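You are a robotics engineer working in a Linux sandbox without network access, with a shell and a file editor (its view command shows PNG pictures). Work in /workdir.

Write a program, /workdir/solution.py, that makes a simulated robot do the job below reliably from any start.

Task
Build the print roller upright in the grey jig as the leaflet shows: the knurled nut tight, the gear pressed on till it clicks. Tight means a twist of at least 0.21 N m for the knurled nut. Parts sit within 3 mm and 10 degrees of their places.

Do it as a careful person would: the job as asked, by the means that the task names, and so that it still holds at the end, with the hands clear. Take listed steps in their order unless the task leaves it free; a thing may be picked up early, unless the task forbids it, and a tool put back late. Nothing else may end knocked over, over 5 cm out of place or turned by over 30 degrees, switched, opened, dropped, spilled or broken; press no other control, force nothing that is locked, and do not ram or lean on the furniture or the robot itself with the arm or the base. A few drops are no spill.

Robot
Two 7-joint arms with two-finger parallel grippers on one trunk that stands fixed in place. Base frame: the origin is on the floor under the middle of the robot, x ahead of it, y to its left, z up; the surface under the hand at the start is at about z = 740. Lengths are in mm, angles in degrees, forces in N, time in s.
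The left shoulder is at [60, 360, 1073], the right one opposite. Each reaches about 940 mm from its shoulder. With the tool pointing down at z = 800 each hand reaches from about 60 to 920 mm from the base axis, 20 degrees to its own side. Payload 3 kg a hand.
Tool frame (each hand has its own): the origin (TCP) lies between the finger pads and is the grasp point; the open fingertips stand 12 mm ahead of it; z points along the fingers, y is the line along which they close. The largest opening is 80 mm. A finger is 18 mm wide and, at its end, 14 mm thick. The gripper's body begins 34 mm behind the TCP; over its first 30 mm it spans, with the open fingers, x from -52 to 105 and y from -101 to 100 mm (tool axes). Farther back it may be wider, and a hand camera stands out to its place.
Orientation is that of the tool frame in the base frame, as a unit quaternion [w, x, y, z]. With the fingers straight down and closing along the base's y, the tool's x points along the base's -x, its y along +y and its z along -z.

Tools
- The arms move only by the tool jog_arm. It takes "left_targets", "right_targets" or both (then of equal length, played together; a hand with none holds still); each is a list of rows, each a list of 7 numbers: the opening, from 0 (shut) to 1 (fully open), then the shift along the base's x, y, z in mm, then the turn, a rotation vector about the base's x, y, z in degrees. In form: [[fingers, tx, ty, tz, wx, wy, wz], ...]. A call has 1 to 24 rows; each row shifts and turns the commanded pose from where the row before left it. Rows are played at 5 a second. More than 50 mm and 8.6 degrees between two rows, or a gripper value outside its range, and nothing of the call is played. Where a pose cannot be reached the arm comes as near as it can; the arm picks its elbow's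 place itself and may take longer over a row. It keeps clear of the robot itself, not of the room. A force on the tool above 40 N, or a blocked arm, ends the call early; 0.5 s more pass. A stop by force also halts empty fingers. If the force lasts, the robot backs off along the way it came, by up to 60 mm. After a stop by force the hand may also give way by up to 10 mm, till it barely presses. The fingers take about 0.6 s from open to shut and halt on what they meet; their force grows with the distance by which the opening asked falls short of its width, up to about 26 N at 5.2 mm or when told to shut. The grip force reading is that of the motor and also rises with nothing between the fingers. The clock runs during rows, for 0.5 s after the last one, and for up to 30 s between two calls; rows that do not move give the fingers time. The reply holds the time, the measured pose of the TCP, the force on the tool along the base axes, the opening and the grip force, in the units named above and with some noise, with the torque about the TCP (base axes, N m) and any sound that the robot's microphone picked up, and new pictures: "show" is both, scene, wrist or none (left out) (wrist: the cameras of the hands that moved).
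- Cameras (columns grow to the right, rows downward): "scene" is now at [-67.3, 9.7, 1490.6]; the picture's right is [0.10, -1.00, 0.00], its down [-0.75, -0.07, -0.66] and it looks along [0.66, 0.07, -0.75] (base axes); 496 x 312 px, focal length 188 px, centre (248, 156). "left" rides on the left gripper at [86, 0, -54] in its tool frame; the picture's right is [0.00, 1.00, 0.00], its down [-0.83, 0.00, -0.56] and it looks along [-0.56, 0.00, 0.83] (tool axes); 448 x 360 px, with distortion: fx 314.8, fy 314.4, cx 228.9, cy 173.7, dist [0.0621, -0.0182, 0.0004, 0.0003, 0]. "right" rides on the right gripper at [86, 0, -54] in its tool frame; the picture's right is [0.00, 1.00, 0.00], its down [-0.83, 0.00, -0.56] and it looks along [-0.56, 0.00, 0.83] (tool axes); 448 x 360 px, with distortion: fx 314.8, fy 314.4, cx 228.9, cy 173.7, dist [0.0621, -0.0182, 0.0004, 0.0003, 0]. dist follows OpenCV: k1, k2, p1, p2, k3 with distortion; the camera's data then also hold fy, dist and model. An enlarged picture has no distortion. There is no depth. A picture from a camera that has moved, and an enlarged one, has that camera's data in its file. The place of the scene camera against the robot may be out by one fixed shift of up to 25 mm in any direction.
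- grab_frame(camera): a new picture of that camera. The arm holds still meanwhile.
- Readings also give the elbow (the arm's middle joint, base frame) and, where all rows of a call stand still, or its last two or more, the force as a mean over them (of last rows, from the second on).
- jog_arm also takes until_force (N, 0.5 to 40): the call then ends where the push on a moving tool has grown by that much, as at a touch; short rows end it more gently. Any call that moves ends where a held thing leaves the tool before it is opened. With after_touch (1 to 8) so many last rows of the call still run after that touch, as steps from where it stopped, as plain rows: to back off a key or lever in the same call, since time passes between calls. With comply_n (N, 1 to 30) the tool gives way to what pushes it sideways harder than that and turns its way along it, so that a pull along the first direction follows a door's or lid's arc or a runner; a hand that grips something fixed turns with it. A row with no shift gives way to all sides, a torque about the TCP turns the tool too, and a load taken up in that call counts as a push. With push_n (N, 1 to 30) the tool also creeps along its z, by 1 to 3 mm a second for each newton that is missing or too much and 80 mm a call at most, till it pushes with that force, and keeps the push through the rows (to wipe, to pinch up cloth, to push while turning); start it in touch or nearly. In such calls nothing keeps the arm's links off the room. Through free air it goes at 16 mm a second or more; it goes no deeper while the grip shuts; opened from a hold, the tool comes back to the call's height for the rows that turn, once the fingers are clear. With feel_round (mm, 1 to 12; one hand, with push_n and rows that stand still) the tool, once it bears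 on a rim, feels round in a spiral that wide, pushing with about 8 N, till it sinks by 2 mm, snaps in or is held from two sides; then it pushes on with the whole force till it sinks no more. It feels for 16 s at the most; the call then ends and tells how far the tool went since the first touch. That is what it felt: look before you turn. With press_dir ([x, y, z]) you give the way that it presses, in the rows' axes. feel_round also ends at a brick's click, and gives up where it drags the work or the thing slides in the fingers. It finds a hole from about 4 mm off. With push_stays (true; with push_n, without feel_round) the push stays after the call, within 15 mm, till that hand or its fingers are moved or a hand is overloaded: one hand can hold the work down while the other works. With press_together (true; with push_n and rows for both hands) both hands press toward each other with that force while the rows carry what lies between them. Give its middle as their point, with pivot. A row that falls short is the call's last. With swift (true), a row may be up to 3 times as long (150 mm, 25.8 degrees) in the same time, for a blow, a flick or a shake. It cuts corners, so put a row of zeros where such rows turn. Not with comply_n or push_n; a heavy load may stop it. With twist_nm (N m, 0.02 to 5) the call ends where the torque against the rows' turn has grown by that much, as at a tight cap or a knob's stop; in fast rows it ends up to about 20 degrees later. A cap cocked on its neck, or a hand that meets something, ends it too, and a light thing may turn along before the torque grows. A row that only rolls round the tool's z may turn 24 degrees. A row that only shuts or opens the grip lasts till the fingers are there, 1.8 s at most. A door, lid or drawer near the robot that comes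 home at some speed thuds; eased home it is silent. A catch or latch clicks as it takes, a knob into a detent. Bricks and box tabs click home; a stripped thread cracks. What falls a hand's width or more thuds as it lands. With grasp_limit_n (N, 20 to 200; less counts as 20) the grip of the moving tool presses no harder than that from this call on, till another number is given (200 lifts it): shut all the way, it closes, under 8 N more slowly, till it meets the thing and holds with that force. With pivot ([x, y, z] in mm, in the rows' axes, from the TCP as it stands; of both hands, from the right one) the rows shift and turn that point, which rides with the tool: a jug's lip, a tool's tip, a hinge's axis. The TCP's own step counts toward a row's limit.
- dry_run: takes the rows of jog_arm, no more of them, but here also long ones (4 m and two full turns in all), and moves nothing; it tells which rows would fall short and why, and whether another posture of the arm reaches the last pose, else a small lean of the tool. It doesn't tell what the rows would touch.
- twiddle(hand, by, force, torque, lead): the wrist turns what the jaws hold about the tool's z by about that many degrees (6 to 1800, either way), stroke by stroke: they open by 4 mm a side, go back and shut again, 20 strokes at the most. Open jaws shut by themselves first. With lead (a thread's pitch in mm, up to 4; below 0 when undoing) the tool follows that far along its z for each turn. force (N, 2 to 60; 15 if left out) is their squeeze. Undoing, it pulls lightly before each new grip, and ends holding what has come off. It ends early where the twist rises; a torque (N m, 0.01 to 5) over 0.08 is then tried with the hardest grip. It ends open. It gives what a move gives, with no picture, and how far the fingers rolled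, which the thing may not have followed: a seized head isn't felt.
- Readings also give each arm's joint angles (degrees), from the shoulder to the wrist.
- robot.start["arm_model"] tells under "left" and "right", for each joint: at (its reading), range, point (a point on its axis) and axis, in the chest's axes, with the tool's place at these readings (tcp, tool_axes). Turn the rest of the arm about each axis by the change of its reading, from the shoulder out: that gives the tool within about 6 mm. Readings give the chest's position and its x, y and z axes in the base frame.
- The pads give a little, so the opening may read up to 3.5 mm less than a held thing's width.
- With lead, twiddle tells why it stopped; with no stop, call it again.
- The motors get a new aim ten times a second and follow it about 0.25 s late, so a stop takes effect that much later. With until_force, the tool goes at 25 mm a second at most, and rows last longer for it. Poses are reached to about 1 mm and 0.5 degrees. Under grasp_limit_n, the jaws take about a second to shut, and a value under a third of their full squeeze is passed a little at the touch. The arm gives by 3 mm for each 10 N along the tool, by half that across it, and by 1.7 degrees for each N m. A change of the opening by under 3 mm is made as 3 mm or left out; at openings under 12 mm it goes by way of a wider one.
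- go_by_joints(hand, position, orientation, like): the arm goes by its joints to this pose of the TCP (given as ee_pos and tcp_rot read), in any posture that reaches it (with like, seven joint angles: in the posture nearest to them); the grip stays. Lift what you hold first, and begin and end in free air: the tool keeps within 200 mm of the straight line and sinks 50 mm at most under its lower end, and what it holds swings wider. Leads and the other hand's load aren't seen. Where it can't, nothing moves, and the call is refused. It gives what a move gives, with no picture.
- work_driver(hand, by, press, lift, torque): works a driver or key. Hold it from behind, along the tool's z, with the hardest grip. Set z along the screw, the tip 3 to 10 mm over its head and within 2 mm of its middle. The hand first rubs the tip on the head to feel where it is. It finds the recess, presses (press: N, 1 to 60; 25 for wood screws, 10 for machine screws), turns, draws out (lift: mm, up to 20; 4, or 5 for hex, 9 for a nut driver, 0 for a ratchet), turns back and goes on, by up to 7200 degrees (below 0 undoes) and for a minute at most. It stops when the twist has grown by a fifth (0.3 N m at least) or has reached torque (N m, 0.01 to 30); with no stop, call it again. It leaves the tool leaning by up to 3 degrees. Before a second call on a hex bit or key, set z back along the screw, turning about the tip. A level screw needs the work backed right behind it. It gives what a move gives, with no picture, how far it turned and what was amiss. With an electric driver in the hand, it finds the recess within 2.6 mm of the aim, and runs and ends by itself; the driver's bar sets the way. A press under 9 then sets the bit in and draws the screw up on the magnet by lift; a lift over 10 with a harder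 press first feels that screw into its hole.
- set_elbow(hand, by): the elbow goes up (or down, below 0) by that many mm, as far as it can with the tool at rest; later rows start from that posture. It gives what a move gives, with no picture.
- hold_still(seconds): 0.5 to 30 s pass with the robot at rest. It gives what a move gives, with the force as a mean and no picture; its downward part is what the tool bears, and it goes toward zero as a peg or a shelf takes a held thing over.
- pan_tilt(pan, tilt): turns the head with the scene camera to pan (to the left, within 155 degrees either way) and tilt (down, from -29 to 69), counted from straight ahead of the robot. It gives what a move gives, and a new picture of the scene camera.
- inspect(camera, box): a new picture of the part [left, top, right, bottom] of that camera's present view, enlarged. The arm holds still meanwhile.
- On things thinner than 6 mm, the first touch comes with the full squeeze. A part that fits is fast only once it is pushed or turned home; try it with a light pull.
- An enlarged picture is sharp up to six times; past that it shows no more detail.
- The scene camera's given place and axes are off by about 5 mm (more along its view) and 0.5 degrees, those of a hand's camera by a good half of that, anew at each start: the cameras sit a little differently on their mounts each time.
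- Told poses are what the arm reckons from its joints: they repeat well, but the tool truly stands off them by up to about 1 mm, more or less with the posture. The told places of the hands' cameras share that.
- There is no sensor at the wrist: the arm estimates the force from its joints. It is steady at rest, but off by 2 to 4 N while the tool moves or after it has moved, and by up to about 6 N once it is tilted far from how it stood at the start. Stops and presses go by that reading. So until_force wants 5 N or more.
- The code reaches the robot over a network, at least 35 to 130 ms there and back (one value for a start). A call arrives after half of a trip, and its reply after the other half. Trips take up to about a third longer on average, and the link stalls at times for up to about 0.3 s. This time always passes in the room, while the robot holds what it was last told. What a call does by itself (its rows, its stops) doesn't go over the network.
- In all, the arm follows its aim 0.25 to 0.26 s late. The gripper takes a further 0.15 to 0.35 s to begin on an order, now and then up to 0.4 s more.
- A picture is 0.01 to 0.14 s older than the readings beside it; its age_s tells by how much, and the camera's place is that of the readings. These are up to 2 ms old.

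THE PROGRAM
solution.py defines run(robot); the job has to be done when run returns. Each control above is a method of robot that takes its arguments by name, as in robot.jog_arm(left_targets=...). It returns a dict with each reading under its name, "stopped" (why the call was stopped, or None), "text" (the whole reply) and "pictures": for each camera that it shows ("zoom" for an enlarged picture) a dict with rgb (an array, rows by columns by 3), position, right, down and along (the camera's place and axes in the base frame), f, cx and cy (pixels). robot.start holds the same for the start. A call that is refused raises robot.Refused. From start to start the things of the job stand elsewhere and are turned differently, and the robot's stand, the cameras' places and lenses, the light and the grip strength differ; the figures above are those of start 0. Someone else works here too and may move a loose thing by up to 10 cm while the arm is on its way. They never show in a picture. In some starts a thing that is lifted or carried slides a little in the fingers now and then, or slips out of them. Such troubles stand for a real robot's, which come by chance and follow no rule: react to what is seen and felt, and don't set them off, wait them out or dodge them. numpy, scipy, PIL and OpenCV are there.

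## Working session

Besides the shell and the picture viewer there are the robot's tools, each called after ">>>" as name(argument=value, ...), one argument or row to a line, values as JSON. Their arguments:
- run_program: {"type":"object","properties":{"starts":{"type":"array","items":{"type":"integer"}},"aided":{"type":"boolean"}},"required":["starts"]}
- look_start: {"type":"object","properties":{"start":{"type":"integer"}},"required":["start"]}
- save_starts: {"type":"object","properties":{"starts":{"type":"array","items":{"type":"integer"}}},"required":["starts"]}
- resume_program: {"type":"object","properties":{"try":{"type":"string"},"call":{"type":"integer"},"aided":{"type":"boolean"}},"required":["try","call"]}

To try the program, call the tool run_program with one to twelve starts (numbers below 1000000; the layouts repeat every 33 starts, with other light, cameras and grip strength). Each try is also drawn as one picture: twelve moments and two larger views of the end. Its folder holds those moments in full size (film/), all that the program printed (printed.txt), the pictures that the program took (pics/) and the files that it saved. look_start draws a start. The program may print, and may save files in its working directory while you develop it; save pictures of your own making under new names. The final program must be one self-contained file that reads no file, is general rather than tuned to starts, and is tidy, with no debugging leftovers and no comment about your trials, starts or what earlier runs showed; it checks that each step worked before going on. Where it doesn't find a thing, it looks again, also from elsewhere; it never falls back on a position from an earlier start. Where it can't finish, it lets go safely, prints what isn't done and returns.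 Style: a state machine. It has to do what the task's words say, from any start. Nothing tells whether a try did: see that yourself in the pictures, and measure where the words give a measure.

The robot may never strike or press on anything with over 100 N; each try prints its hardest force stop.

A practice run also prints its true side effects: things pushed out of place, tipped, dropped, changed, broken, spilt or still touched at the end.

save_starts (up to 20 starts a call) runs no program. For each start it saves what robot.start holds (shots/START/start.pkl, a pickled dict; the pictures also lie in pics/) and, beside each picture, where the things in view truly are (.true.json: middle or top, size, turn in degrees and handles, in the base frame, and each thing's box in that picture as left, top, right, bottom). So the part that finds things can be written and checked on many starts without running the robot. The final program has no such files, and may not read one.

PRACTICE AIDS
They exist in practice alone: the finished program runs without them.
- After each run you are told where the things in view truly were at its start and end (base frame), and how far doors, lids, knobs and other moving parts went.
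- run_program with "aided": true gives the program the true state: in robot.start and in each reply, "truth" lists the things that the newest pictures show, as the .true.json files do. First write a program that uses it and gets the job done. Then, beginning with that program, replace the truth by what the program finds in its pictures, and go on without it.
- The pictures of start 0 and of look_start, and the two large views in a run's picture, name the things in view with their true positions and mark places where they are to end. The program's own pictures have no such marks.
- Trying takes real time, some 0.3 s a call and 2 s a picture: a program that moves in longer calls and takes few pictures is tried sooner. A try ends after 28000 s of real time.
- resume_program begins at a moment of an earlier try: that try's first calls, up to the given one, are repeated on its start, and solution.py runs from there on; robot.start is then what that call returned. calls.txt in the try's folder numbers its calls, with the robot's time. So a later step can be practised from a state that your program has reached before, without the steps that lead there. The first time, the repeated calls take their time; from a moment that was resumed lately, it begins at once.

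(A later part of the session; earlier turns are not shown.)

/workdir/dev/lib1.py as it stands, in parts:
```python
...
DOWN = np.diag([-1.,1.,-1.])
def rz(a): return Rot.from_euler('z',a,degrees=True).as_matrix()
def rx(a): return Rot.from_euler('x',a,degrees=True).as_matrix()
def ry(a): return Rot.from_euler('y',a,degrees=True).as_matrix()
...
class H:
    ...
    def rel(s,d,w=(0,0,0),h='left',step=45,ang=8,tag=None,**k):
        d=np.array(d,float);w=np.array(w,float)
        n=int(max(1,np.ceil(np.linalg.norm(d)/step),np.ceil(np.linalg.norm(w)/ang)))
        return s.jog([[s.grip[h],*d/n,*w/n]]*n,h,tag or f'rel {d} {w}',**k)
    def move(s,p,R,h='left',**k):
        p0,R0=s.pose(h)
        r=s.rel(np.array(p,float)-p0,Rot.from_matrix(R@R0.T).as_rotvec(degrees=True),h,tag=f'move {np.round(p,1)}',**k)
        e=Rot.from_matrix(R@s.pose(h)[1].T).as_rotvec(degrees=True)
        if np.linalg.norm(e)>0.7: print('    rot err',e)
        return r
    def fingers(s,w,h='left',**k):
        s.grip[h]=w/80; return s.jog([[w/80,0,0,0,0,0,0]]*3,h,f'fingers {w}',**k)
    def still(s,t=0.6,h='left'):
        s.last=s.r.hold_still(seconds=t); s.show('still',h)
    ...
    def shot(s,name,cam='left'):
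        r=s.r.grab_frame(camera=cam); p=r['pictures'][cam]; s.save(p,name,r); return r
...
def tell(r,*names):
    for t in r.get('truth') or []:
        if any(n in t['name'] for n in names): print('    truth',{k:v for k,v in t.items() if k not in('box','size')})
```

View /workdir/start0/pics/000_scene.png

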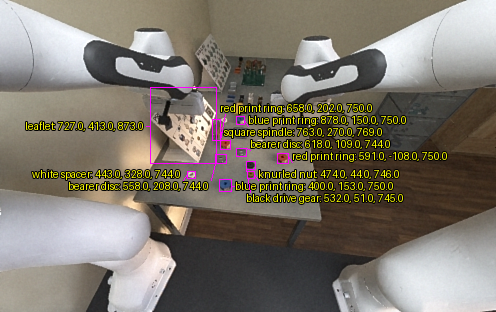

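View /workdir/dev/b.png

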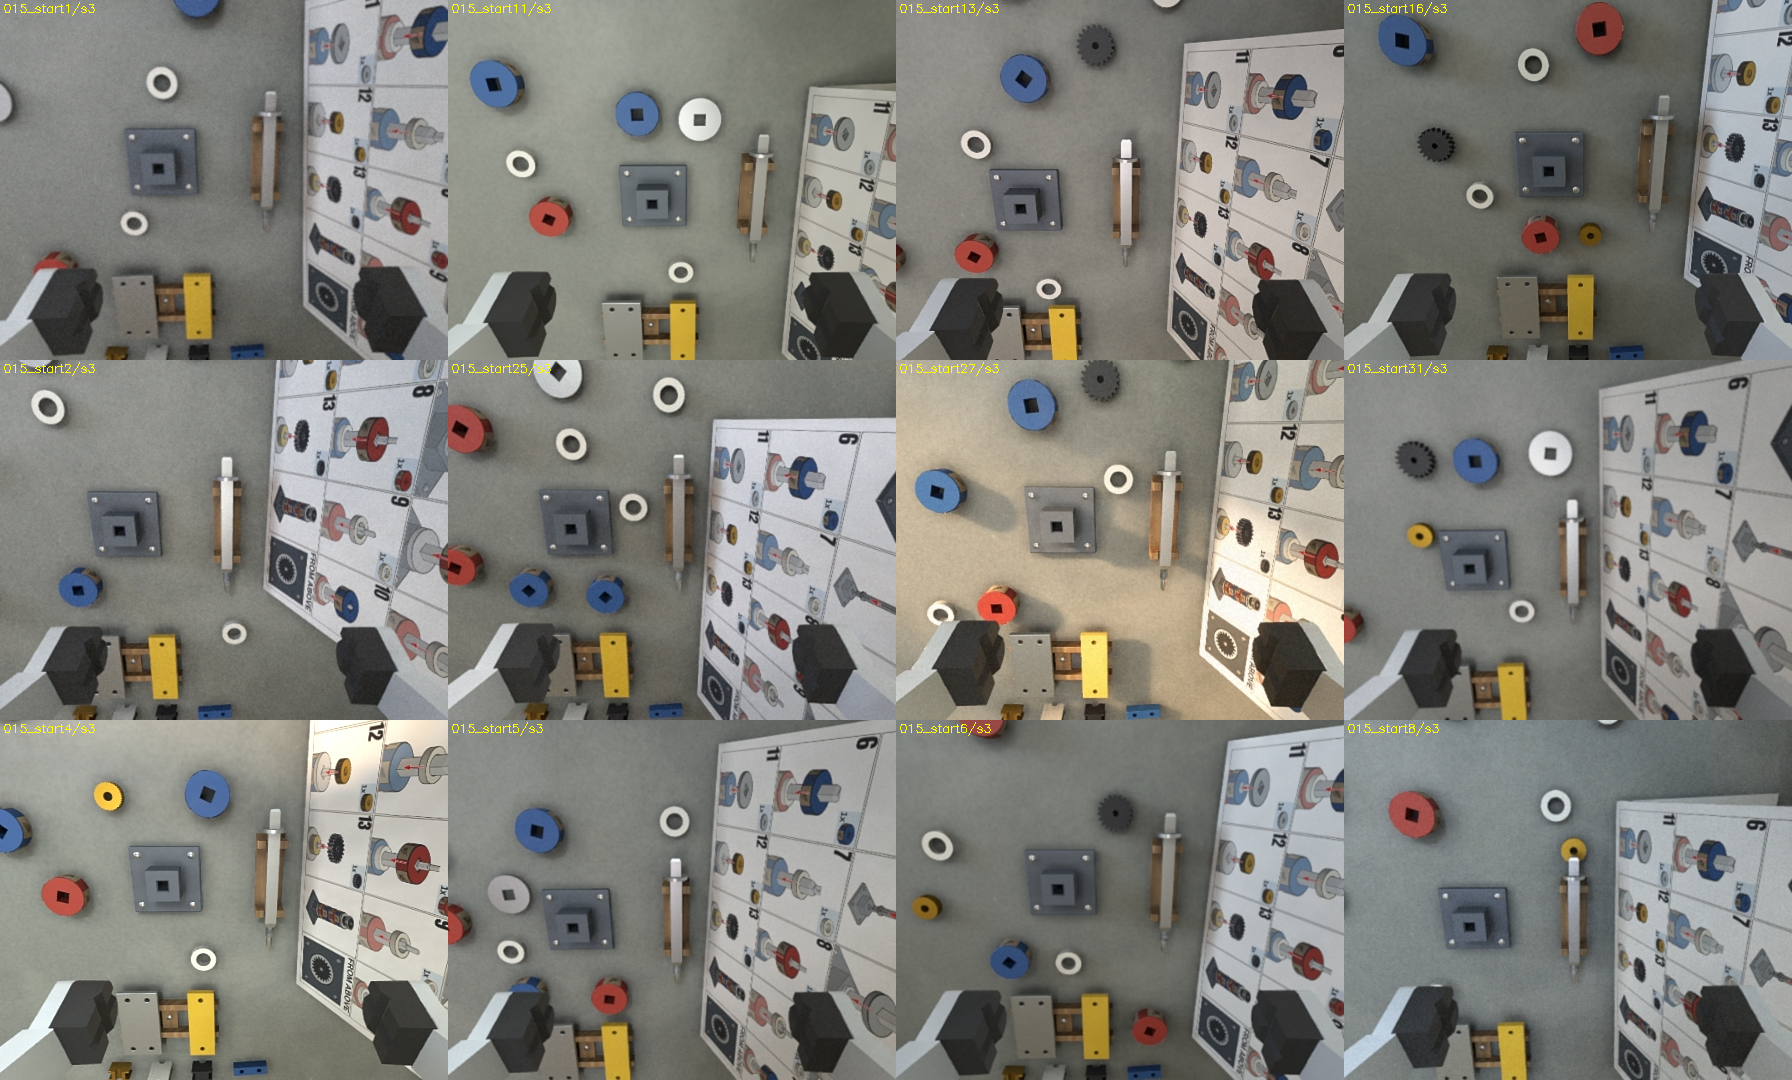

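View /workdir/dev/leaf0.png

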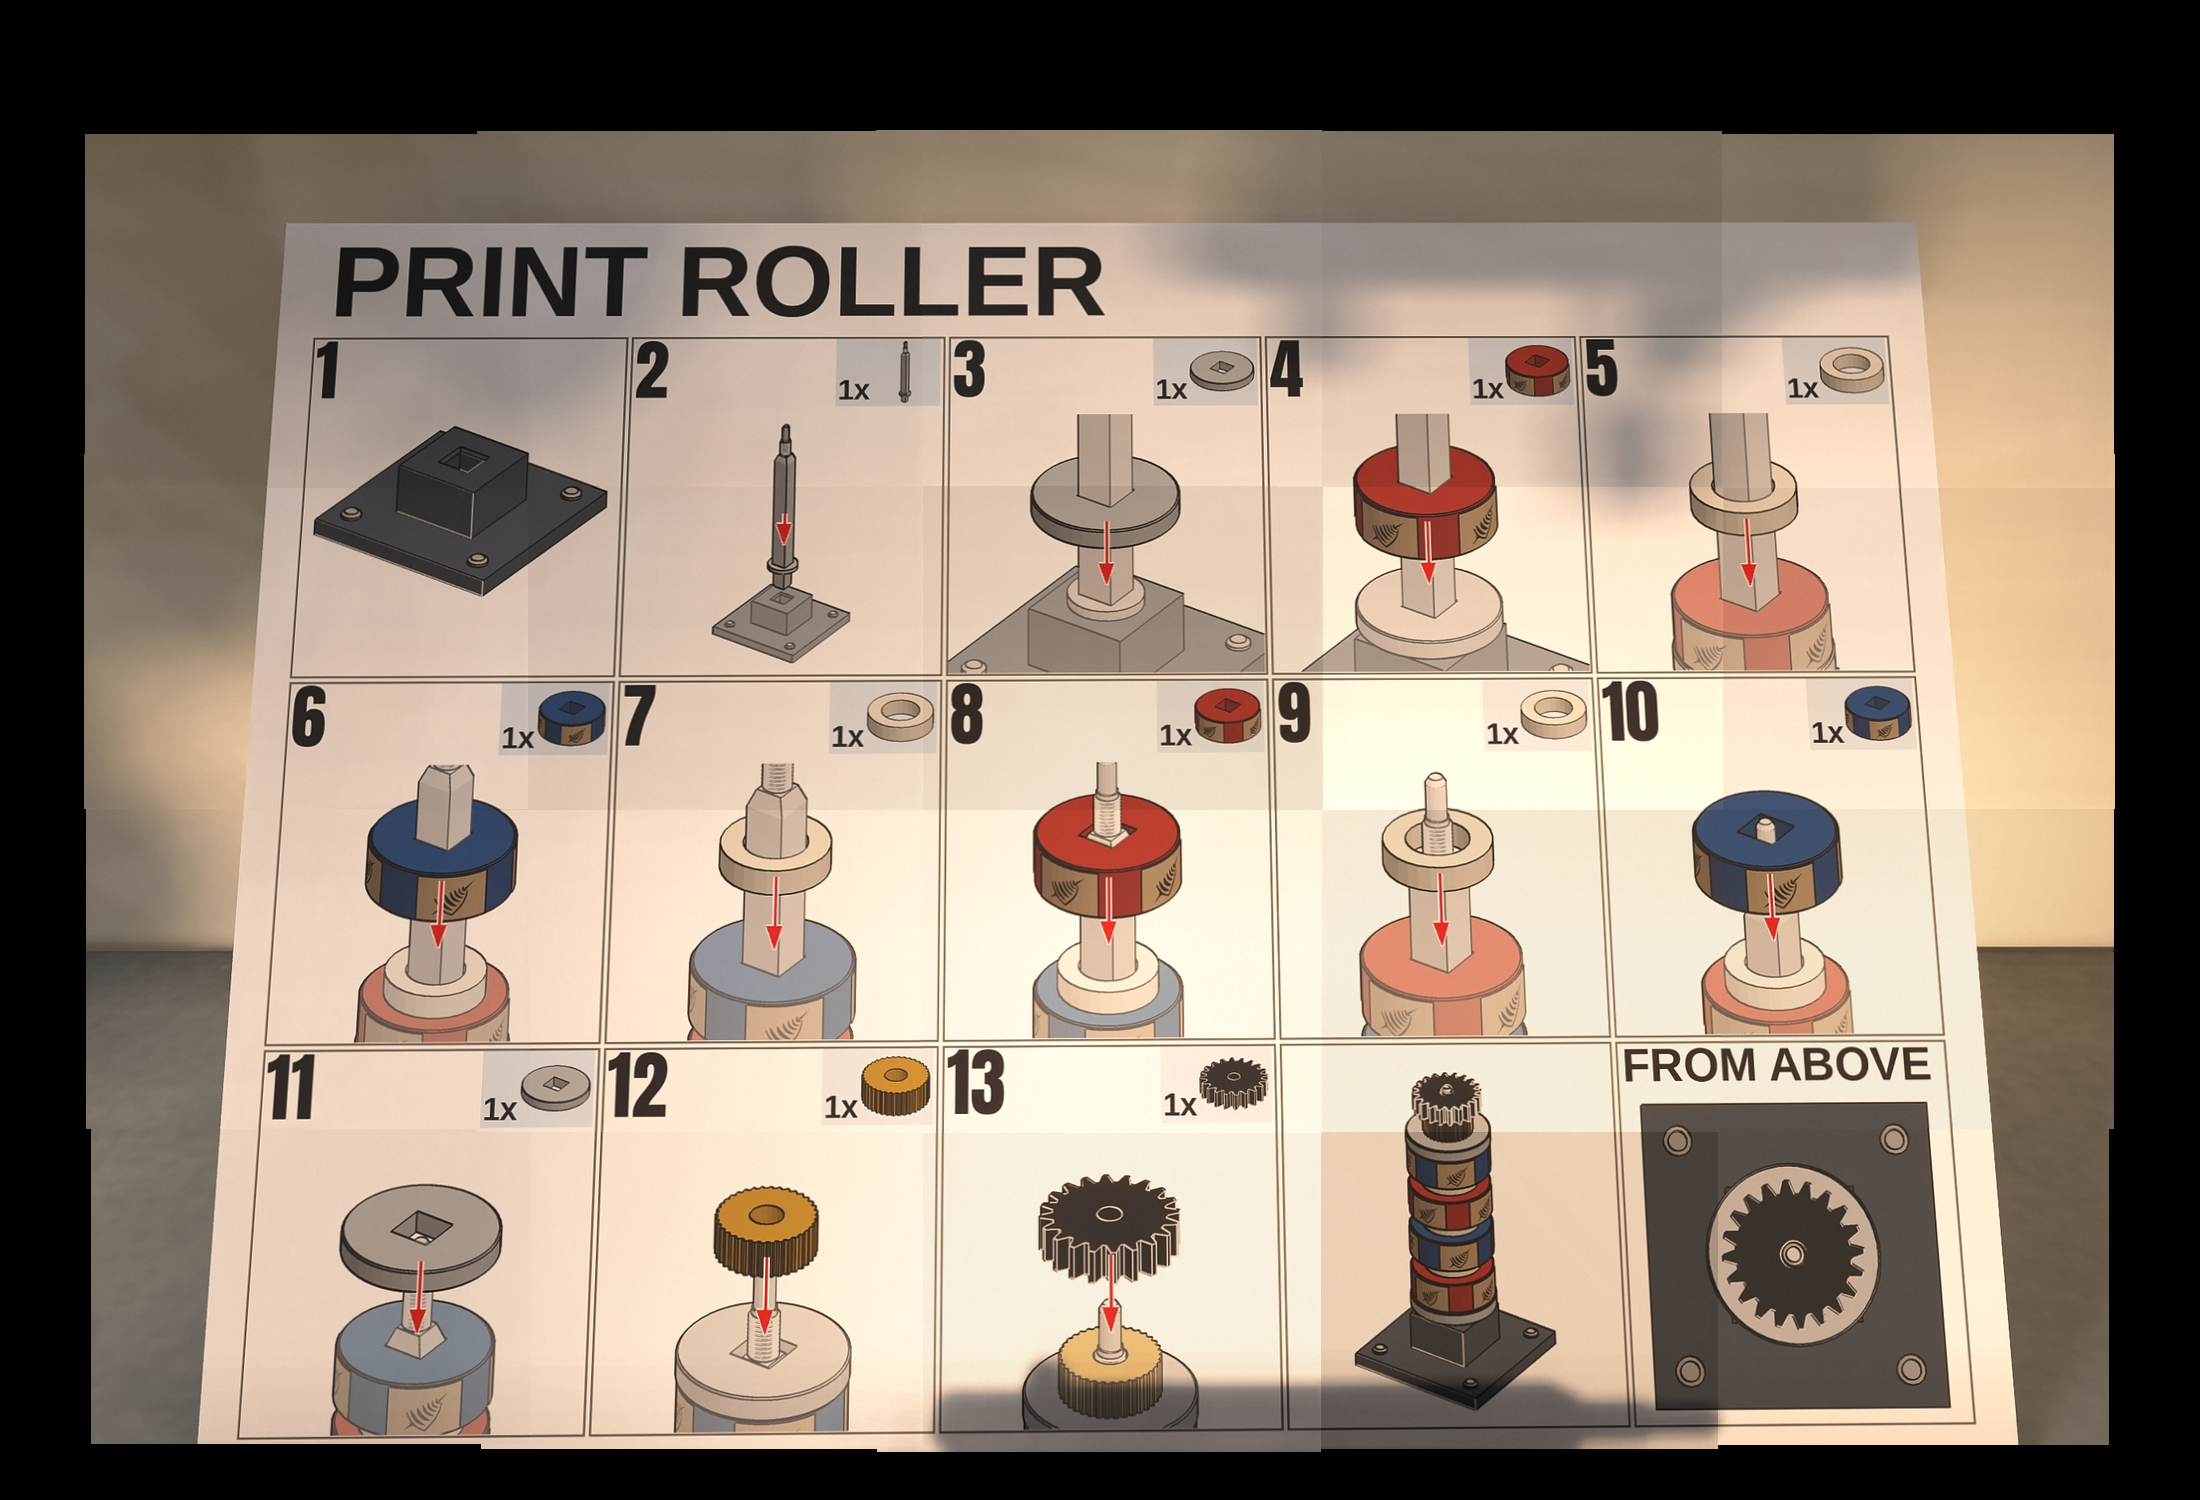

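```bash
cd /workdir && ls runs | head -50; ls runs/010_start0; cat runs/009_start0/printed.txt | cut -c1-200 | head -50; cat runs/010_start0/printed.txt | cut -c1-200 | head -40; cat dev/tab.py
```

```text
002_start1
004_start0
005_start0
006_start0
007_start0
008_start0
009_start0
010_start0
011_start0
012_start0
013_start20
014_start0
014_start19
015_start1
015_start11
015_start13
015_start16
015_start2
015_start25
015_start27
015_start31
015_start4
015_start5
015_start6
015_start8
a1.pkl
a1.png
calls.txt
film
film.png
pics
printed.txt
r0.pkl
r0.png
r1.pkl
r1.png
r2.pkl
r2.png
r3.pkl
r3.png
r4.pkl
r4.png
solution.py
   2.4 move [ 581.  -124.9  960.8]: p[582.0, -125.2, 960.7] q[19, 7, 6, 133, 85, 18, -108] F[-2.3, -2.0, 0.7] T[0.22, -0.29, 0.01] w79.9 g0.0 
   5.4 move [ 550  170 1000]: p[550.0, 169.7, 1000.2] q[16, 1, 4, 128, 0, 50, -68] F[-0.6, 1.3, -0.2] T[-0.2, 0.12, -0.01] w79.9 g0.0 
   8.3 move [765.  213.8 908.1]: p[764.8, 215.0, 907.9] q[11, 45, 6, 75, -27, 69, -151] F[-2.0, -0.4, -0.6] T[0.18, -0.07, 0.04] w36.2 g0.0 
   9.5 still: p[764.7, 214.9, 908.2] q[12, 45, 6, 75, -27, 69, -150] F[-2.2, -0.6, -0.6] T[0.21, -0.12, -0.02] w36.2 g0.0 {'left_mean force': [-2.18, -0.64, -0.55], 'right_mean force': [-0.17, -3.96, 
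  10.7 still: p[764.7, 214.9, 908.1] q[12, 45, 6, 75, -27, 69, -150] F[-2.1, -0.6, -0.5] T[0.19, -0.1, -0.01] w36.2 g0.0 {'left_mean force': [-2.17, -0.59, -0.57], 'right_mean force': [-0.16, -3.98, 1
  11.4 rel [0. 0. 0.] [0. 0. 0.]: p[764.7, 214.8, 908.2] q[12, 45, 6, 75, -27, 69, -150] F[-2.1, -0.6, -0.7] T[0.22, -0.09, -0.02] w36.2 g0.0 {'left_mean force': [-2.13, -0.61, -0.56], 'right_mean for
  12.6 move [765.  255.  806.1]: p[765.5, 254.5, 807.1] q[9, 52, 4, 78, -30, 58, -149] F[-1.4, -1.0, 0.7] T[0.06, 0.02, -0.09] w36.2 g0.0 
  13.7 still: p[765.1, 254.6, 806.0] q[9, 52, 4, 78, -30, 58, -149] F[-0.9, -1.1, -0.2] T[0.16, 0.11, 0.02] w36.2 g0.0 {'left_mean force': [-0.94, -1.03, -0.18], 'right_mean force': [-0.96, -3.28, 1.0
  15.9 move [765.  269.3 770.9]: p[765.1, 269.0, 770.9] q[8, 55, 4, 77, -31, 55, -149] F[-2.0, 0.0, 0.1] T[0.01, -0.05, 0.07] w36.2 g0.1 
  17.1 still: p[765.1, 269.1, 770.6] q[8, 55, 4, 77, -31, 55, -149] F[-2.1, -0.1, -0.2] T[0.04, -0.09, 0.06] w36.2 g0.0 {'left_mean force': [-2.02, -0.08, -0.17], 'right_mean force': [-0.91, -3.29, 1.
  18.7 fingers 0: p[764.9, 268.2, 772.1] q[8, 55, 4, 78, -31, 54, -148] F[-2.1, -2.4, 3.7] T[-0.01, 0.15, -0.01] w13.8 g25.8 {'left_mean force': [-2.08, -1.44, 1.78], 'right_mean force': [-0.92, -3.27
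    truth {'name': 'square spindle', 'centre': [763.0, 269.0, 771.0], 'yaw': 90.0, 'tilt': 90, 'foot_top_z': [753.0, 789.0]}
    truth {'name': 'leaflet', 'centre': [727.0, 413.0, 873.0], 'yaw': 1.0, 'tilt': 0, 'foot_top_z': [740.0, 1005.0]}
  20.0 rel [ 0.  0. 15.] [0. 0. 0.]: p[764.9, 269.3, 785.3] q[8, 53, 4, 79, -31, 55, -148] F[-1.9, 0.9, -2.5] T[0.02, -0.19, 0.0] w13.8 g25.8 
    truth {'name': 'square spindle', 'centre': [763.0, 270.0, 784.0], 'yaw': 90.0, 'tilt': 90, 'foot_top_z': [766.0, 803.0]}
    truth {'name': 'leaflet', 'centre': [727.0, 413.0, 873.0], 'yaw': 1.0, 'tilt': 0, 'foot_top_z': [740.0, 1005.0]}
  21.7 rel [ -60. -110.  170.] [0. 0. 0.]: p[704.7, 159.4, 955.8] q[16, 34, 8, 86, -26, 70, -145] F[-2.2, -0.4, -3.1] T[0.18, -0.13, 0.0] w13.8 g25.7 
    truth {'name': 'square spindle', 'centre': [703.0, 160.0, 955.0], 'yaw': 90.0, 'tilt': 90, 'foot_top_z': [937.0, 974.0]}
    truth {'name': 'leaflet', 'centre': [727.0, 413.0, 873.0], 'yaw': 1.0, 'tilt': 0, 'foot_top_z': [740.0, 1005.0]}
  22.9 still: p[705.0, 159.4, 955.7] q[16, 34, 8, 86, -26, 70, -145] F[-1.9, -0.5, -3.3] T[0.19, -0.09, -0.02] w13.8 g26.1 {'left_mean force': [-2.0, -0.43, -3.3], 'right_mean force': [-0.84, -3.14, 0
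  24.3 rel [0. 0. 0.] [  0. -15.   0.]: p[704.4, 158.9, 955.2] q[17, 27, 5, 100, -36, 53, -132] F[-1.7, 0.8, -2.4] T[-0.07, -0.13, -0.08] w13.8 g26.0 
  25.6 rel [0. 0. 0.] [  0. -15.   0.]: p[704.9, 158.9, 955.6] q[22, 24, 0, 108, -52, 41, -113] F[-1.9, 0.4, -2.1] T[-0.09, -0.17, 0.0] w13.8 g26.2 
  27.0 rel [0. 0. 0.] [  0. -15.   0.]: p[704.7, 158.7, 955.3] q[28, 22, -6, 112, -75, 35, -86] F[-0.4, 1.9, -1.1] T[-0.12, -0.04, -0.12] w13.8 g26.2 
  28.6 rel [0. 0. 0.] [  0. -15.   0.]: p[704.4, 158.7, 955.5] q[33, 23, -10, 114, -99, 39, -59] F[-3.0, 1.3, -1.4] T[-0.09, -0.19, -0.18] w13.8 g26.3 
  29.9 rel [0. 0. 0.] [  0. -15.   0.]: p[705.2, 159.8, 956.0] q[36, 25, -11, 117, -114, 51, -38] F[-2.0, 2.5, -1.2] T[-0.04, -0.08, -0.3] w13.8 g26.0 
  31.3 rel [0. 0. 0.] [  0. -15.   0.]: p[704.4, 159.3, 956.1] q[41, 29, -13, 118, -121, 65, -23] F[-2.6, 1.6, -0.7] T[-0.01, -0.1, -0.17] w13.8 g26.1 
    truth {'name': 'square spindle', 'centre': [706.0, 160.0, 954.0], 'yaw': 22.0, 'tilt': 0, 'foot_top_z': [864.0, 1044.0]}
time_s: 31.3
left_ee_pos: [704.4, 159.3, 956.1]
left_tcp_rot: [-0.135, 0.692, 0.135, 0.696]
left_contact_force: [-2.6, 1.6, -0.7]
left_wrist_torque: [-0.01, -0.1, -0.17]
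left_width: 13.8
left_grasp_force: 26.1
left_joint angles: [41.7, 29.2, -13.7, 118.3, -121.1, 65.8, -23.8]
left_elbow: [240.0, 225.0, 1310.1]
right_ee_pos: [581.7, -125.2, 960.9]
right_tcp_rot: [0.316, -0.432, 0.828, 0.165]
right_contact_force: [-0.9, -2.5, 0.3]
right_wrist_torque: [0.39, -0.11, 0.12]
right_width: 79.9
right_grasp_force: 0.1
right_joint angles: [19.5, 7.0, 6.5, 133.6, 84.8, 18.4, -107.7]
right_elbow: [169.8, -310.9, 1377.0]
left joints allow a turn about the tool's z of: [190.0, -140.0]
chest position: [-0.0, -0.1, 1073.0]
chest axes: [[1.0, 0.0, 0.0], [0.0, 1.0, -0.0001], [0.0, 0.0001, 1.0]]
head pan, tilt: [5.7, 48.6]
  32.4 move [761.5 135.  877. ]: p[762.0, 134.5, 877.0] q[36, 43, -14, 107, -150, 58, -5] F[-2.9, 1.5, 0.9] T[0.11, 0.11, -0.15] w13.8 g26.9 
  33.6 still: p[761.9, 135.4, 876.7] q[36, 43, -14, 107, -150, 58, -5] F[-2.8, 1.7, 0.5] T[0.11, 0.07, -0.15] w13.8 g26.3 {'left_mean force': [-2.73, 1.7, 0.52], 'right_mean force': [-1.14, -2.15, 0.2
  34.3 move [761.5 135.  867. ]: p[761.9, 134.0, 867.3] q[36, 44, -14, 106, -149, 59, -5] F[-1.8, 2.4, -0.8] T[0.11, 0.0, -0.16] w13.8 g26.4 
  35.5 still: p[761.7, 134.4, 867.2] q[36, 44, -14, 106, -150, 59, -5] F[-1.9, 2.3, -0.8] T[0.09, 0.01, -0.14] w13.8 g26.0 {'left_mean force': [-1.91, 2.42, -0.59], 'right_mean force': [-1.13, -2.19, 
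    truth {'name': 'square spindle', 'centre': [763.0, 134.0, 866.0], 'yaw': -1.0, 'tilt': 0, 'foot_top_z': [776.0, 956.0]}
  38.7 rel [  0.   0. -30.] [0. 0. 0.]: p[762.2, 134.9, 841.5] q[36, 48, -14, 104, -149, 60, -4] F[-0.4, 1.5, -0.2] T[0.13, -0.14, -0.12] w13.8 g25.9 {'stopped': "stopped in row 10 (left hand): the fo
    truth {'name': 'square spindle', 'centre': [764.0, 135.0, 840.0], 'yaw': 0.0, 'tilt': 1, 'foot_top_z': [750.0, 930.0]}
  55.9 jog: p[760.9, 134.2, 840.8] q[36, 48, -14, 104, -147, 62, -5] F[1.6, 6.4, 7.2] T[0.37, -0.16, -0.27] w13.8 g25.9 {'left_mean force': [-0.68, 2.87, 6.94], 'right_mean force': [-0.94, -2.21, 0.69
time_s: 55.9
left_ee_pos: [760.9, 134.2, 840.8]
left_tcp_rot: [-0.009, 0.7, 0.006, 0.714]
left_contact_force: [1.6, 6.4, 7.2]
left_mean force: [-0.68, 2.87, 6.94]
left_wrist_torque: [0.37, -0.16, -0.27]
left_width: 13.8
left_grasp_force: 25.9
left_joint angles: [36.8, 48.6, -14.2, 104.9, -147.8, 62.2, -5.2]
left_elbow: [303.9, 203.1, 1222.0]
right_ee_pos: [581.5, -124.9, 960.7]
right_tcp_rot: [0.316, -0.432, 0.828, 0.165]
right_contact_force: [-0.9, -2.4, 0.7]
right_mean force: [-0.94, -2.21, 0.69]
right_wrist_torque: [0.29, -0.08, 0.1]
right_width: 79.9
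right_grasp_force: 0.0
right_joint angles: [19.4, 7.0, 6.5, 133.6, 84.8, 18.4, -107.7]
right_elbow: [170.0, -311.0, 1376.9]
left joints allow a turn about the tool's z of: [250.0, -140.0]
the left tool went since the first touch: [-1.2, -0.6, -0.5]
chest position: [-0.0, -0.1, 1073.0]
chest axes: [[1.0, 0.0, 0.0], [0.0, 1.0, -0.0001], [0.0, 0.0001, 1.0]]
head pan, tilt: [5.7, 48.6]
    truth {'name': 'square spindle', 'centre': [763.0, 134.0, 840.0], 'yaw': 1.0, 'tilt': 1, 'foot_top_z': [750.0, 931.0]}
  58.3 fingers 40: p[760.9, 134.2, 840.8] q[36, 48, -14, 104, -147, 62, -5] F[-2.4, 1.6, 2.4] T[0.06, 0.05, -0.22] w40.0 g0.1 {'left_mean force': [-2.4, 1.78, 2.4], 'right_mean force': [-0.85, -2.45, 
    truth {'name': 'square spindle', 'centre': [765.0, 135.0, 840.0], 'yaw': 1.0, 'tilt': 0, 'foot_top_z': [750.0, 930.0]}
  59.4 rel [-50.   0.  30.] [0. 0. 0.]: p[707.3, 131.7, 867.7] q[40, 39, -14, 117, -148, 64, -4] F[-1.7, 2.0, 1.6] T[0.11, -0.14, -0.23] w40.0 g0.1 
  60.6 rel [-50.   0. 100.] [0. 0. 0.]: p[657.6, 131.1, 967.0] q[43, 19, -15, 131, -146, 61, -11] F[-2.4, 2.9, 1.8] T[0.09, 0.08, -0.36] w40.0 g0.2 
  61.7 move [ 660  135 1000]: p[659.4, 134.8, 1000.4] q[46, 20, -13, 125, -117, 68, -28] F[-2.1, 1.4, 1.7] T[0.1, -0.05, -0.16] w40.0 g0.1 
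  66.1 move [ 660  135 1000]: p[659.4, 135.2, 1000.9] q[25, 25, 0, 93, -21, 72, -145] F[-1.9, 0.6, -0.4] T[0.05, -0.07, -0.03] w40.0 g0.1 
  69.2 move [ 600  135 1000]: p[601.2, 135.3, 999.5] q[26, 10, -4, 115, 1, 53, -68] F[-0.3, -0.1, -1.8] T[-0.01, 0.01, 0.14] w40.0 g0.0 
import json,pickle,numpy as np,cv2
ims=[]
for s in range(33):
    d=pickle.load(open(f'shots/{s}/start.pkl','rb'))
    th={}
    for c in ['scene','left','right']:
        for t in json.load(open(f'shots/{s}/pics/000_{c}.true.json'))['things']:
            th[(t['name'],tuple(t['centre']))]=t
    print(s,'L',d['left_ee_pos'],'R',d['right_ee_pos'],d['head pan, tilt'],d['chest position'], 'f',d['pictures']['scene']['f'],d['pictures']['left']['f'],d['pictures']['right']['f'])
    print('   ',' '.join(f"{t['name'].split()[0][:4]}{int(t['centre'][0])},{int(t['centre'][1])}" + (f"(y{t['yaw']:.0f},t{t['tilt']},{t['size']},{t['foot_top_z']})" if t['name'] in('leaflet','square spindle') else '') for k,t in sorted(th.items())))
    ims.append(d['pictures']['scene']['rgb'])
for k in range(3):
    x=ims[k*12:k*12+12]
    while len(x)<12:x.append(np.zeros_like(x[0]))
    cv2.imwrite(f'dev/m{k}.png',np.vstack([np.hstack(x[i*3:i*3+3]) for i in range(4)])[:,:,::-1])
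```

```bash
cd /workdir && sed -n '/^def run/,$p' runs/009_start0/solution.py | head -30; cat dev/lib1.py > solution.py; cat >> solution.py <<'EOF'
def lean(az,th): return rz(az)@ry(-th)@rz(180)@DOWN
def quat(R): q=Rot.from_matrix(R).as_quat(); return [float(q[3]),*map(float,q[:3])]
def run(robot):
    h=H(robot,1)
    h.move([450,-450,1100],DOWN,'right')
    def shift(a,b,R,z,w):
        h.grip['left']=w/80
        h.move([*a,900],R); h.move([*a,z+25],R); h.move([*a,z],R,until_force=8); h.fingers(0)
        h.rel([0,0,60]); h.move([*b,z+60],R); h.move([*b,z+8],R); h.move([*b,z],R,until_force=8); h.fingers(w); h.rel([0,0,120])
    h.move([650,150,1000],lean(180,0))
    shift((871,250),(680,100),lean(180,-20),757,55)
    shift((878,150),(630,10),lean(180,-25),760,70)
    h.move([650,50,950],lean(230,0))
    shift((591,-108),(530,-30),lean(230,0),758,70)
    r=h.shot('a'); tell(r,'')
    R=rx(22)@rz(180)@DOWN
    h.move([650,170,950],lean(300,0));h.grip['left']=.45
    h.move([765,214,908],R); h.move([765,255,806],R); h.move([765,269.3,770.9],R,until_force=8); h.fingers(0)
    h.rel([0,0,15]); h.rel([-60,-110,170]); h.rel([0,0,0],[0,-90,0])
    h.move([761.5,135,877],lean(0,90)); h.move([762,135,867],lean(0,90)); h.still(); tell(h.shot('b'),'spindle')
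    h.rel([0,0,-30],step=3,until_force=8); h.fingers(40); tell(h.shot('c'),'spindle')
    h.rel([-50,0,30]); h.rel([-50,0,100]); h.move([660,135,1000],lean(22,90)); h.move([660,135,1000],R); h.move([600,135,1000],lean(270,0))
    h.move([600,135,1000],lean(180,0))
EOF
```

```text
def run(robot):
    h=H(robot)
    J=np.array([763,135,770.])
    Rv=rz(55)@ry(-42)@DOWN
    h.move(view_pose(J+[0,0,70],Rv,430),Rv,'right')
    h.move([550,170,1000],rz(-90)@DOWN)
    h.grip['left']=0.45
    R=rx(22)@rz(180)@DOWN
    G=np.array([765,270,769.])
    h.move(G-R[:,2]*150,R); h.still(); h.still(); h.rel([0,0,0])
    h.move(G-R[:,2]*40,R); h.still(); h.shot('a0'); h.zoom_at(G+[0,0,30],100,'r0','right')
    h.move(G-R[:,2]*2,R,until_force=8); h.still(); h.shot('a1'); h.zoom_at(G+[0,0,30],100,'r1','right')
    h.fingers(0); tell(h.shot('a2'),'spindle','leaf')
    h.rel([0,0,15],until_force=15); tell(h.shot('a3'),'spindle','leaf')
    h.rel([-60,-110,170]); tell(h.shot('a4'),'spindle','leaf'); h.still()
    for i in range(6):
        h.rel([0,0,0],[0,-15,0],ang=4)
    tell(h.shot('a5'),'spindle'); h.shot('r5','right'); h.shot('s5','scene')
    print(h.last['text'])
```

>>> run_program(
  starts=[0],
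  aided=true,
)

```text
start 0: the program ran to its end; ended at 78 s after 55 calls; force stops 0; side effects: none; picture: runs/016_start0/film.png
truly, at the start (base frame, mm): square spindle middle [763.0, 270.0, 769.0], turned 0.0 degrees; bearer disc middle [618.0, 109.0, 744.0], turned -75.0 degrees; red print ring middle [591.0, -108.0, 750.0], turned -66.0 degrees; white spacer middle [698.0, 13.0, 744.0], turned -93.0 degrees; blue print ring middle [400.0, 153.0, 750.0], turned 72.0 degrees; white spacer middle [443.0, 328.0, 744.0], turned -161.0 degrees; red print ring middle [658.0, 202.0, 750.0], turned 61.0 degrees; white spacer middle [871.0, 250.0, 744.0], turned -33.0 degrees; blue print ring middle [878.0, 150.0, 750.0], turned -6.0 degrees; bearer disc middle [558.0, 208.0, 744.0], turned 97.0 degrees; knurled nut middle [474.0, 44.0, 746.0], turned 86.0 degrees; black drive gear middle [532.0, 51.0, 745.0], turned -94.0 degrees; leaflet middle [727.0, 413.0, 873.0], turned 1.0 degrees
truly, at the end (base frame, mm): square spindle middle [763.0, 270.0, 769.0], turned 0.0 degrees; bearer disc middle [618.0, 109.0, 744.0], turned -75.0 degrees; red print ring middle [531.0, -30.0, 750.0], turned -66.0 degrees; blue print ring middle [400.0, 153.0, 750.0], turned 72.0 degrees; white spacer middle [443.0, 328.0, 744.0], turned -161.0 degrees; red print ring middle [658.0, 202.0, 750.0], turned 61.0 degrees; blue print ring middle [630.0, 10.0, 750.0], turned -6.0 degrees; bearer disc middle [558.0, 208.0, 744.0], turned 97.0 degrees; knurled nut middle [474.0, 44.0, 746.0], turned 86.0 degrees; black drive gear middle [532.0, 51.0, 745.0], turned -94.0 degrees; leaflet middle [727.0, 414.0, 873.0], turned 1.0 degrees; yellow delivery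 plate middle [987.0, 175.0, 758.0], turned 0.0 degrees; feed table middle [987.0, 83.0, 757.0], turned 0.0 degrees
.0 g20.1 {'left hand out of reach, approached as far as the arm can': 'row 1 (row 1: joint 2, 5 at its end (1 is at the shoulder); short by 17.0 mm and 5.0 degrees)'}
    rot err [-37.54 -12.24  -3.64]
  65.5 still: p[688.8, 171.5, 959.4] q[97, 98, -80, 111, 164, 9, 77] F[-3.0, 1.9, 0.9] T[0.06, -0.09, -0.08] w0.0 g19.7 {'left_mean force': [-3.02, 1.76, 0.86]}
    truth {'name': 'square spindle', 'centre': [763.0, 270.0, 769.0], 'yaw': 0.0, 'tilt': 90, 'foot_top_z': [755.0, 783.0]}
  67.3 rel [  0.   0. -30.] [0. 0. 0.]: p[688.9, 170.3, 946.2] q[96, 98, -79, 110, 164, 8, 77] F[-2.9, 1.2, 2.1] T[0.1, -0.06, -0.14] w0.0 g19.6 {'left hand out of reach, approached as far as the arm can': 'row 6 (row 6: joint 2, 5 at its end (1 is at the shoulder); short by 5.0 mm and 1.0 degrees)'}
  68.9 fingers 40: p[688.9, 170.4, 946.2] q[96, 98, -79, 110, 164, 8, 77] F[-2.7, 1.2, 1.9] T[0.09, -0.09, -0.12] w40.0 g0.0 {'left_mean force': [-2.86, 1.38, 1.84]}
    truth {'name': 'square spindle', 'centre': [763.0, 270.0, 769.0], 'yaw': 0.0, 'tilt': 90, 'foot_top_z': [755.0, 783.0]}
  69.9 rel [-50.   0.  30.] [0. 0. 0.]: p[638.5, 170.0, 976.5] q[105, 94, -79, 121, 162, 9, 76] F[-2.8, 1.3, 1.0] T[0.05, -0.11, -0.23] w40.0 g0.1 
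  71.2 rel [-50.   0. 100.] [0. 0. 0.]: p[588.6, 170.0, 1076.8] q[115, 79, -88, 130, 150, 7, 73] F[-3.0, 1.5, 1.1] T[0.07, -0.08, -0.17] w40.0 g0.1 
  73.0 move [ 660  135 1000]: p[659.6, 136.0, 998.7] q[94, 96, -81, 97, 164, -20, 113] F[-2.8, 1.6, 0.8] T[0.13, -0.03, -0.2] w40.0 g0.1 
  74.8 move [ 660  135 1000]: p[659.6, 136.4, 999.9] q[76, 52, -57, 87, 163, -32, 65] F[-1.5, 1.5, 0.2] T[0.0, -0.11, -0.15] w40.0 g0.1 {'left hand out of reach, approached as far as the arm can': 'row 6 (row 6: joint 5, 6 at its end (1 is at the shoulder); short by 2.0 mm and 8.0 degrees)'}
    rot err [ 0.38 52.6   0.55]
  76.7 move [ 600  135 1000]: p[630.9, 136.8, 999.0] q[42, 26, -16, 93, 163, -32, 1] F[-3.0, 1.1, -0.3] T[-0.05, -0.43, -0.04] w40.0 g0.0 {'left hand out of reach, approached as far as the arm can': 'row 7 (row 7: joint 5, 6 at its end (1 is at the shoulder); short by 2.0 mm and 4.0 degrees)'}
    rot err [ 14.26  31.4  -49.23]
  78.1 move [ 600  135 1000]: p[623.5, 136.4, 997.3] q[20, 23, 6, 95, 164, -32, -31] F[-1.0, 0.4, 0.1] T[-0.02, -0.19, 0.16] w40.0 g0.1 {'left hand out of reach, approached as far as the arm can': 'row 4 (row 4: joint 5, 6 at its end (1 is at the shoulder); short by 2.0 mm and 4.0 degrees)'}
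    rot err [  33.21   12.25 -108.9 ]
```

```bash
cd /workdir && cut -c1-250 runs/016_start0/printed.txt | grep -v truth | head -48
```

```text
   2.9 move [ 450 -450 1100]: p[450.6, -449.1, 1100.8] q[4, -28, -15, 141, -8, 66, -5] F[-1.7, -2.3, 0.7] T[0.38, -0.19, -0.03] w79.9 g0.0 
   5.4 move [ 650  150 1000]: p[649.5, 151.1, 1001.2] q[9, 17, 10, 106, -3, 56, 22] F[-0.7, 0.6, -0.7] T[-0.2, -0.04, 0.0] w79.9 g0.0 
   7.2 move [871 250 900]: p[871.1, 250.7, 900.4] q[4, 51, 4, 71, -9, 37, 13] F[-1.6, 1.0, -0.2] T[-0.21, -0.12, -0.07] w55.1 g0.1 
   9.2 move [871 250 782]: p[871.7, 248.8, 780.9] q[6, 64, 2, 65, -10, 30, 14] F[-1.9, 0.0, -0.3] T[0.05, -0.27, 0.09] w55.1 g0.1 
  11.0 move [871 250 757]: p[870.9, 248.5, 760.9] q[6, 67, 2, 64, -10, 29, 14] F[-0.7, -0.1, 0.8] T[-0.06, -0.01, -0.03] w55.1 g0.1 {'stopped': "stopped in row 1 (left hand): the force on the tool changed by as much as was asked; the commanded pose n
  13.3 fingers 0: p[870.9, 249.4, 760.7] q[6, 67, 2, 64, -10, 28, 14] F[-0.1, -0.8, 2.3] T[-0.06, -0.01, -0.05] w33.8 g25.9 {'left_mean force': [-0.49, 0.21, 0.9]}
  14.2 rel [ 0.  0. 60.] [0. 0. 0.]: p[871.2, 249.4, 819.7] q[5, 59, 3, 68, -9, 31, 14] F[-0.1, -0.4, -1.1] T[0.01, -0.1, 0.1] w33.8 g26.1 
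  16.0 move [680 100 817]: p[679.6, 100.9, 817.0] q[30, 37, -8, 111, -15, 13, 39] F[-1.7, -0.4, -1.0] T[-0.02, -0.21, 0.01] w33.8 g26.1 
  17.0 move [680 100 765]: p[680.0, 98.7, 765.6] q[30, 44, -8, 108, -15, 8, 40] F[-1.8, 0.4, 0.8] T[-0.01, -0.13, -0.01] w33.8 g26.3 
  17.9 move [680 100 757]: p[680.9, 100.0, 760.3] q[30, 45, -8, 108, -15, 8, 40] F[-1.1, -0.8, 7.8] T[0.02, -0.14, 0.06] w33.8 g26.3 
  19.8 fingers 55: p[680.9, 100.2, 760.3] q[30, 45, -8, 108, -15, 9, 40] F[-1.5, -0.2, 0.7] T[-0.05, -0.25, 0.01] w54.8 g0.1 {'left_mean force': [-1.43, -0.31, 0.7]}
  21.0 rel [  0.   0. 120.] [0. 0. 0.]: p[679.0, 100.1, 877.0] q[29, 30, -6, 113, -14, 19, 37] F[-0.8, 0.6, -0.2] T[-0.02, -0.1, -0.03] w54.8 g0.0 
  22.7 move [878 150 900]: p[878.4, 150.7, 899.0] q[16, 56, -2, 64, -8, 35, 21] F[-1.1, 0.9, 0.2] T[-0.04, -0.13, 0.02] w69.9 g0.1 
  24.1 move [878 150 785]: p[878.5, 149.8, 786.1] q[16, 69, -2, 57, -8, 28, 22] F[-1.7, 0.8, -0.3] T[-0.19, -0.18, 0.0] w69.9 g0.1 
  25.9 move [878 150 760]: p[877.8, 150.5, 766.7] q[16, 72, -2, 55, -8, 28, 22] F[-3.0, 0.7, 2.5] T[-0.13, 0.02, 0.03] w69.9 g0.0 {'stopped': "stopped in row 1 (left hand): the force on the tool changed by as much as was asked; the commanded pose now
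  27.6 fingers 0: p[878.1, 150.3, 767.0] q[16, 72, -2, 55, -8, 28, 22] F[-2.1, 0.1, 0.3] T[-0.14, -0.24, 0.09] w50.5 g25.7 {'left_mean force': [-2.03, 0.18, 0.66]}
  28.6 rel [ 0.  0. 60.] [0. 0. 0.]: p[877.6, 150.0, 826.0] q[16, 64, -2, 61, -8, 30, 22] F[-1.1, 1.8, -1.0] T[-0.26, -0.25, -0.04] w50.5 g26.1 
  30.7 move [630  10 820]: p[629.5, 10.1, 819.9] q[51, 38, -20, 113, -16, 9, 52] F[-1.9, 1.0, -0.3] T[-0.09, -0.17, 0.1] w50.5 g25.9 
  31.6 move [630  10 768]: p[631.5, 9.8, 768.6] q[50, 45, -19, 110, -15, 5, 53] F[-1.2, 0.8, -0.7] T[-0.1, -0.15, 0.0] w50.5 g26.3 
  32.7 move [630  10 760]: p[630.6, 10.0, 767.4] q[50, 46, -19, 110, -15, 5, 53] F[-1.6, 1.1, 0.0] T[-0.21, -0.2, -0.03] w50.5 g26.1 {'stopped': "stopped in row 1 (left hand): the force on the tool changed by as much as was asked; the commanded pose 
  34.2 fingers 70: p[630.6, 10.0, 767.4] q[50, 46, -19, 110, -15, 5, 53] F[-1.6, 1.2, -0.2] T[-0.18, -0.22, -0.04] w69.7 g0.0 {'left_mean force': [-1.59, 1.09, 0.0]}
  35.4 rel [  0.   0. 120.] [0. 0. 0.]: p[630.4, 10.0, 886.8] q[51, 29, -20, 115, -15, 15, 49] F[-2.4, 0.5, -0.5] T[-0.06, -0.26, -0.06] w69.7 g0.0 
  37.3 move [650  50 950]: p[650.1, 50.0, 949.9] q[42, 28, -17, 97, 9, 55, 71] F[0.0, -0.5, -1.3] T[0.13, 0.06, 0.03] w69.7 g0.0 
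  38.7 move [ 591 -108  900]: p[591.2, -107.2, 899.6] q[51, 39, -12, 87, 9, 53, 86] F[-0.7, -0.3, -1.2] T[0.0, 0.06, 0.01] w69.7 g0.1 
  39.9 move [ 591 -108  783]: p[591.1, -109.4, 784.2] q[49, 51, -10, 85, 11, 44, 85] F[-1.6, 0.2, 0.0] T[-0.08, -0.14, 0.12] w69.7 g0.1 
  41.5 move [ 591 -108  758]: p[590.8, -107.6, 757.6] q[49, 53, -9, 84, 12, 42, 84] F[-2.0, 0.0, 0.0] T[-0.03, -0.13, 0.15] w69.7 g0.0 
  43.5 fingers 0: p[590.4, -107.5, 757.0] q[49, 53, -9, 84, 11, 42, 84] F[-1.7, -0.3, -0.4] T[0.05, -0.09, 0.16] w51.0 g25.7 {'left_mean force': [-1.68, -0.25, -0.34]}
  44.5 rel [ 0.  0. 60.] [0. 0. 0.]: p[590.3, -107.0, 816.3] q[50, 47, -10, 87, 10, 46, 84] F[-2.4, -0.2, -1.1] T[0.02, -0.08, 0.01] w51.0 g25.8 
  46.4 move [530 -30 818]: p[530.1, -31.1, 819.1] q[51, 32, -11, 113, 10, 34, 82] F[-1.8, 0.1, -1.9] T[0.08, -0.11, 0.18] w51.0 g26.1 
  48.1 move [530 -30 766]: p[529.7, -29.3, 765.6] q[51, 39, -10, 111, 13, 30, 80] F[-0.1, -0.4, 0.2] T[0.0, 0.07, 0.07] w51.0 g26.1 
  48.9 move [530 -30 758]: p[530.7, -30.3, 758.5] q[50, 40, -10, 110, 14, 29, 80] F[0.0, -0.1, -0.2] T[0.07, 0.11, 0.05] w51.0 g25.7 
  50.5 fingers 70: p[530.7, -30.2, 758.4] q[50, 40, -10, 111, 14, 29, 80] F[0.1, -0.2, 0.4] T[0.07, 0.11, 0.03] w70.2 g0.0 {'left_mean force': [0.01, -0.11, 0.06]}
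  51.6 rel [  0.   0. 120.] [0. 0. 0.]: p[530.3, -29.4, 879.0] q[53, 26, -14, 113, 9, 40, 83] F[-1.1, 0.2, -0.7] T[0.04, -0.05, -0.03] w70.2 g0.0 
  54.1 move [650 170 950]: p[650.5, 170.2, 950.0] q[64, 30, -52, 108, 30, 55, 119] F[-2.1, 0.0, -1.2] T[-0.04, -0.12, 0.04] w70.2 g0.0 
  55.5 move [765 214 908]: p[688.3, 184.2, 934.9] q[77, 90, -97, 97, 83, 92, 118] F[-1.1, 0.4, -0.9] T[-0.03, -0.02, -0.11] w36.2 g0.1 {'left hand out of reach, approached as far as the arm can': 'row 3 (row 3: joint 7 at its end (1 is at the shoulde
    rot err [13.13 -7.56 39.49]
  56.3 move [765 255 806]: p[689.2, 186.8, 934.0] q[75, 98, -103, 97, 91, 99, 118] F[-1.4, -0.5, -0.6] T[0.06, -0.11, 0.06] w36.2 g0.0 {'left hand out of reach, approached as far as the arm can': 'row 1 (row 1: joint 2, 7 at its end (1 is at the shou
    rot err [13.14 -7.42 39.41]
  57.0 move [765.  269.3 770.9]: p[688.8, 188.3, 932.0] q[75, 98, -103, 97, 90, 99, 118] F[-1.5, -0.5, -0.6] T[0.04, -0.18, 0.21] w36.2 g0.1 {'left hand out of reach, approached as far as the arm can': 'row 1 (row 1: joint 2, 7 at its end (1 is at th
    rot err [12.58 -7.67 38.86]
  58.6 fingers 0: p[688.8, 188.3, 932.1] q[75, 98, -103, 97, 90, 99, 118] F[-1.4, -0.5, -0.3] T[0.04, -0.14, 0.2] w0.0 g19.6 {'left_mean force': [-1.38, -0.52, -0.46]}
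  59.4 rel [ 0.  0. 15.] [0. 0. 0.]: p[689.1, 188.3, 946.5] q[75, 94, -102, 97, 86, 97, 118] F[-1.0, -0.6, -0.7] T[0.09, -0.15, -0.03] w0.0 g20.0 
  60.1 rel [ -60. -110.  170.] [0. 0. 0.]: p[681.9, 176.9, 964.0] q[76, 94, -104, 97, 86, 99, 118] F[-1.4, 0.1, -0.2] T[-0.02, -0.01, 0.03] w0.0 g20.3 {'left hand out of reach, approached as far as the arm can': 'row 1 (row 1: joint 7 at its end (1 i
  62.9 rel [0. 0. 0.] [  0. -90.   0.]: p[681.6, 176.5, 964.8] q[98, 98, -80, 113, 163, 9, 75] F[-2.1, 0.9, 1.5] T[0.15, 0.0, -0.05] w0.0 g20.1 {'left hand out of reach, approached as far as the arm can': 'row 11 (row 11: joint 2, 5 at its end (1 is 
  63.6 move [761.5 135.  877. ]: p[685.0, 173.8, 962.6] q[97, 98, -80, 112, 164, 9, 76] F[-3.4, 1.8, 1.6] T[0.08, -0.03, -0.13] w0.0 g19.9 {'left hand out of reach, approached as far as the arm can': 'row 1 (row 1: joint 2, 5 at its end (1 is at the 
    rot err [-39.35 -11.85  -3.89]
  64.3 move [762 135 867]: p[688.8, 171.5, 959.3] q[97, 98, -80, 111, 164, 9, 77] F[-3.0, 1.7, 0.6] T[0.08, -0.12, -0.04] w0.0 g20.1 {'left hand out of reach, approached as far as the arm can': 'row 1 (row 1: joint 2, 5 at its end (1 is at the should
    rot err [-37.54 -12.24  -3.64]
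```

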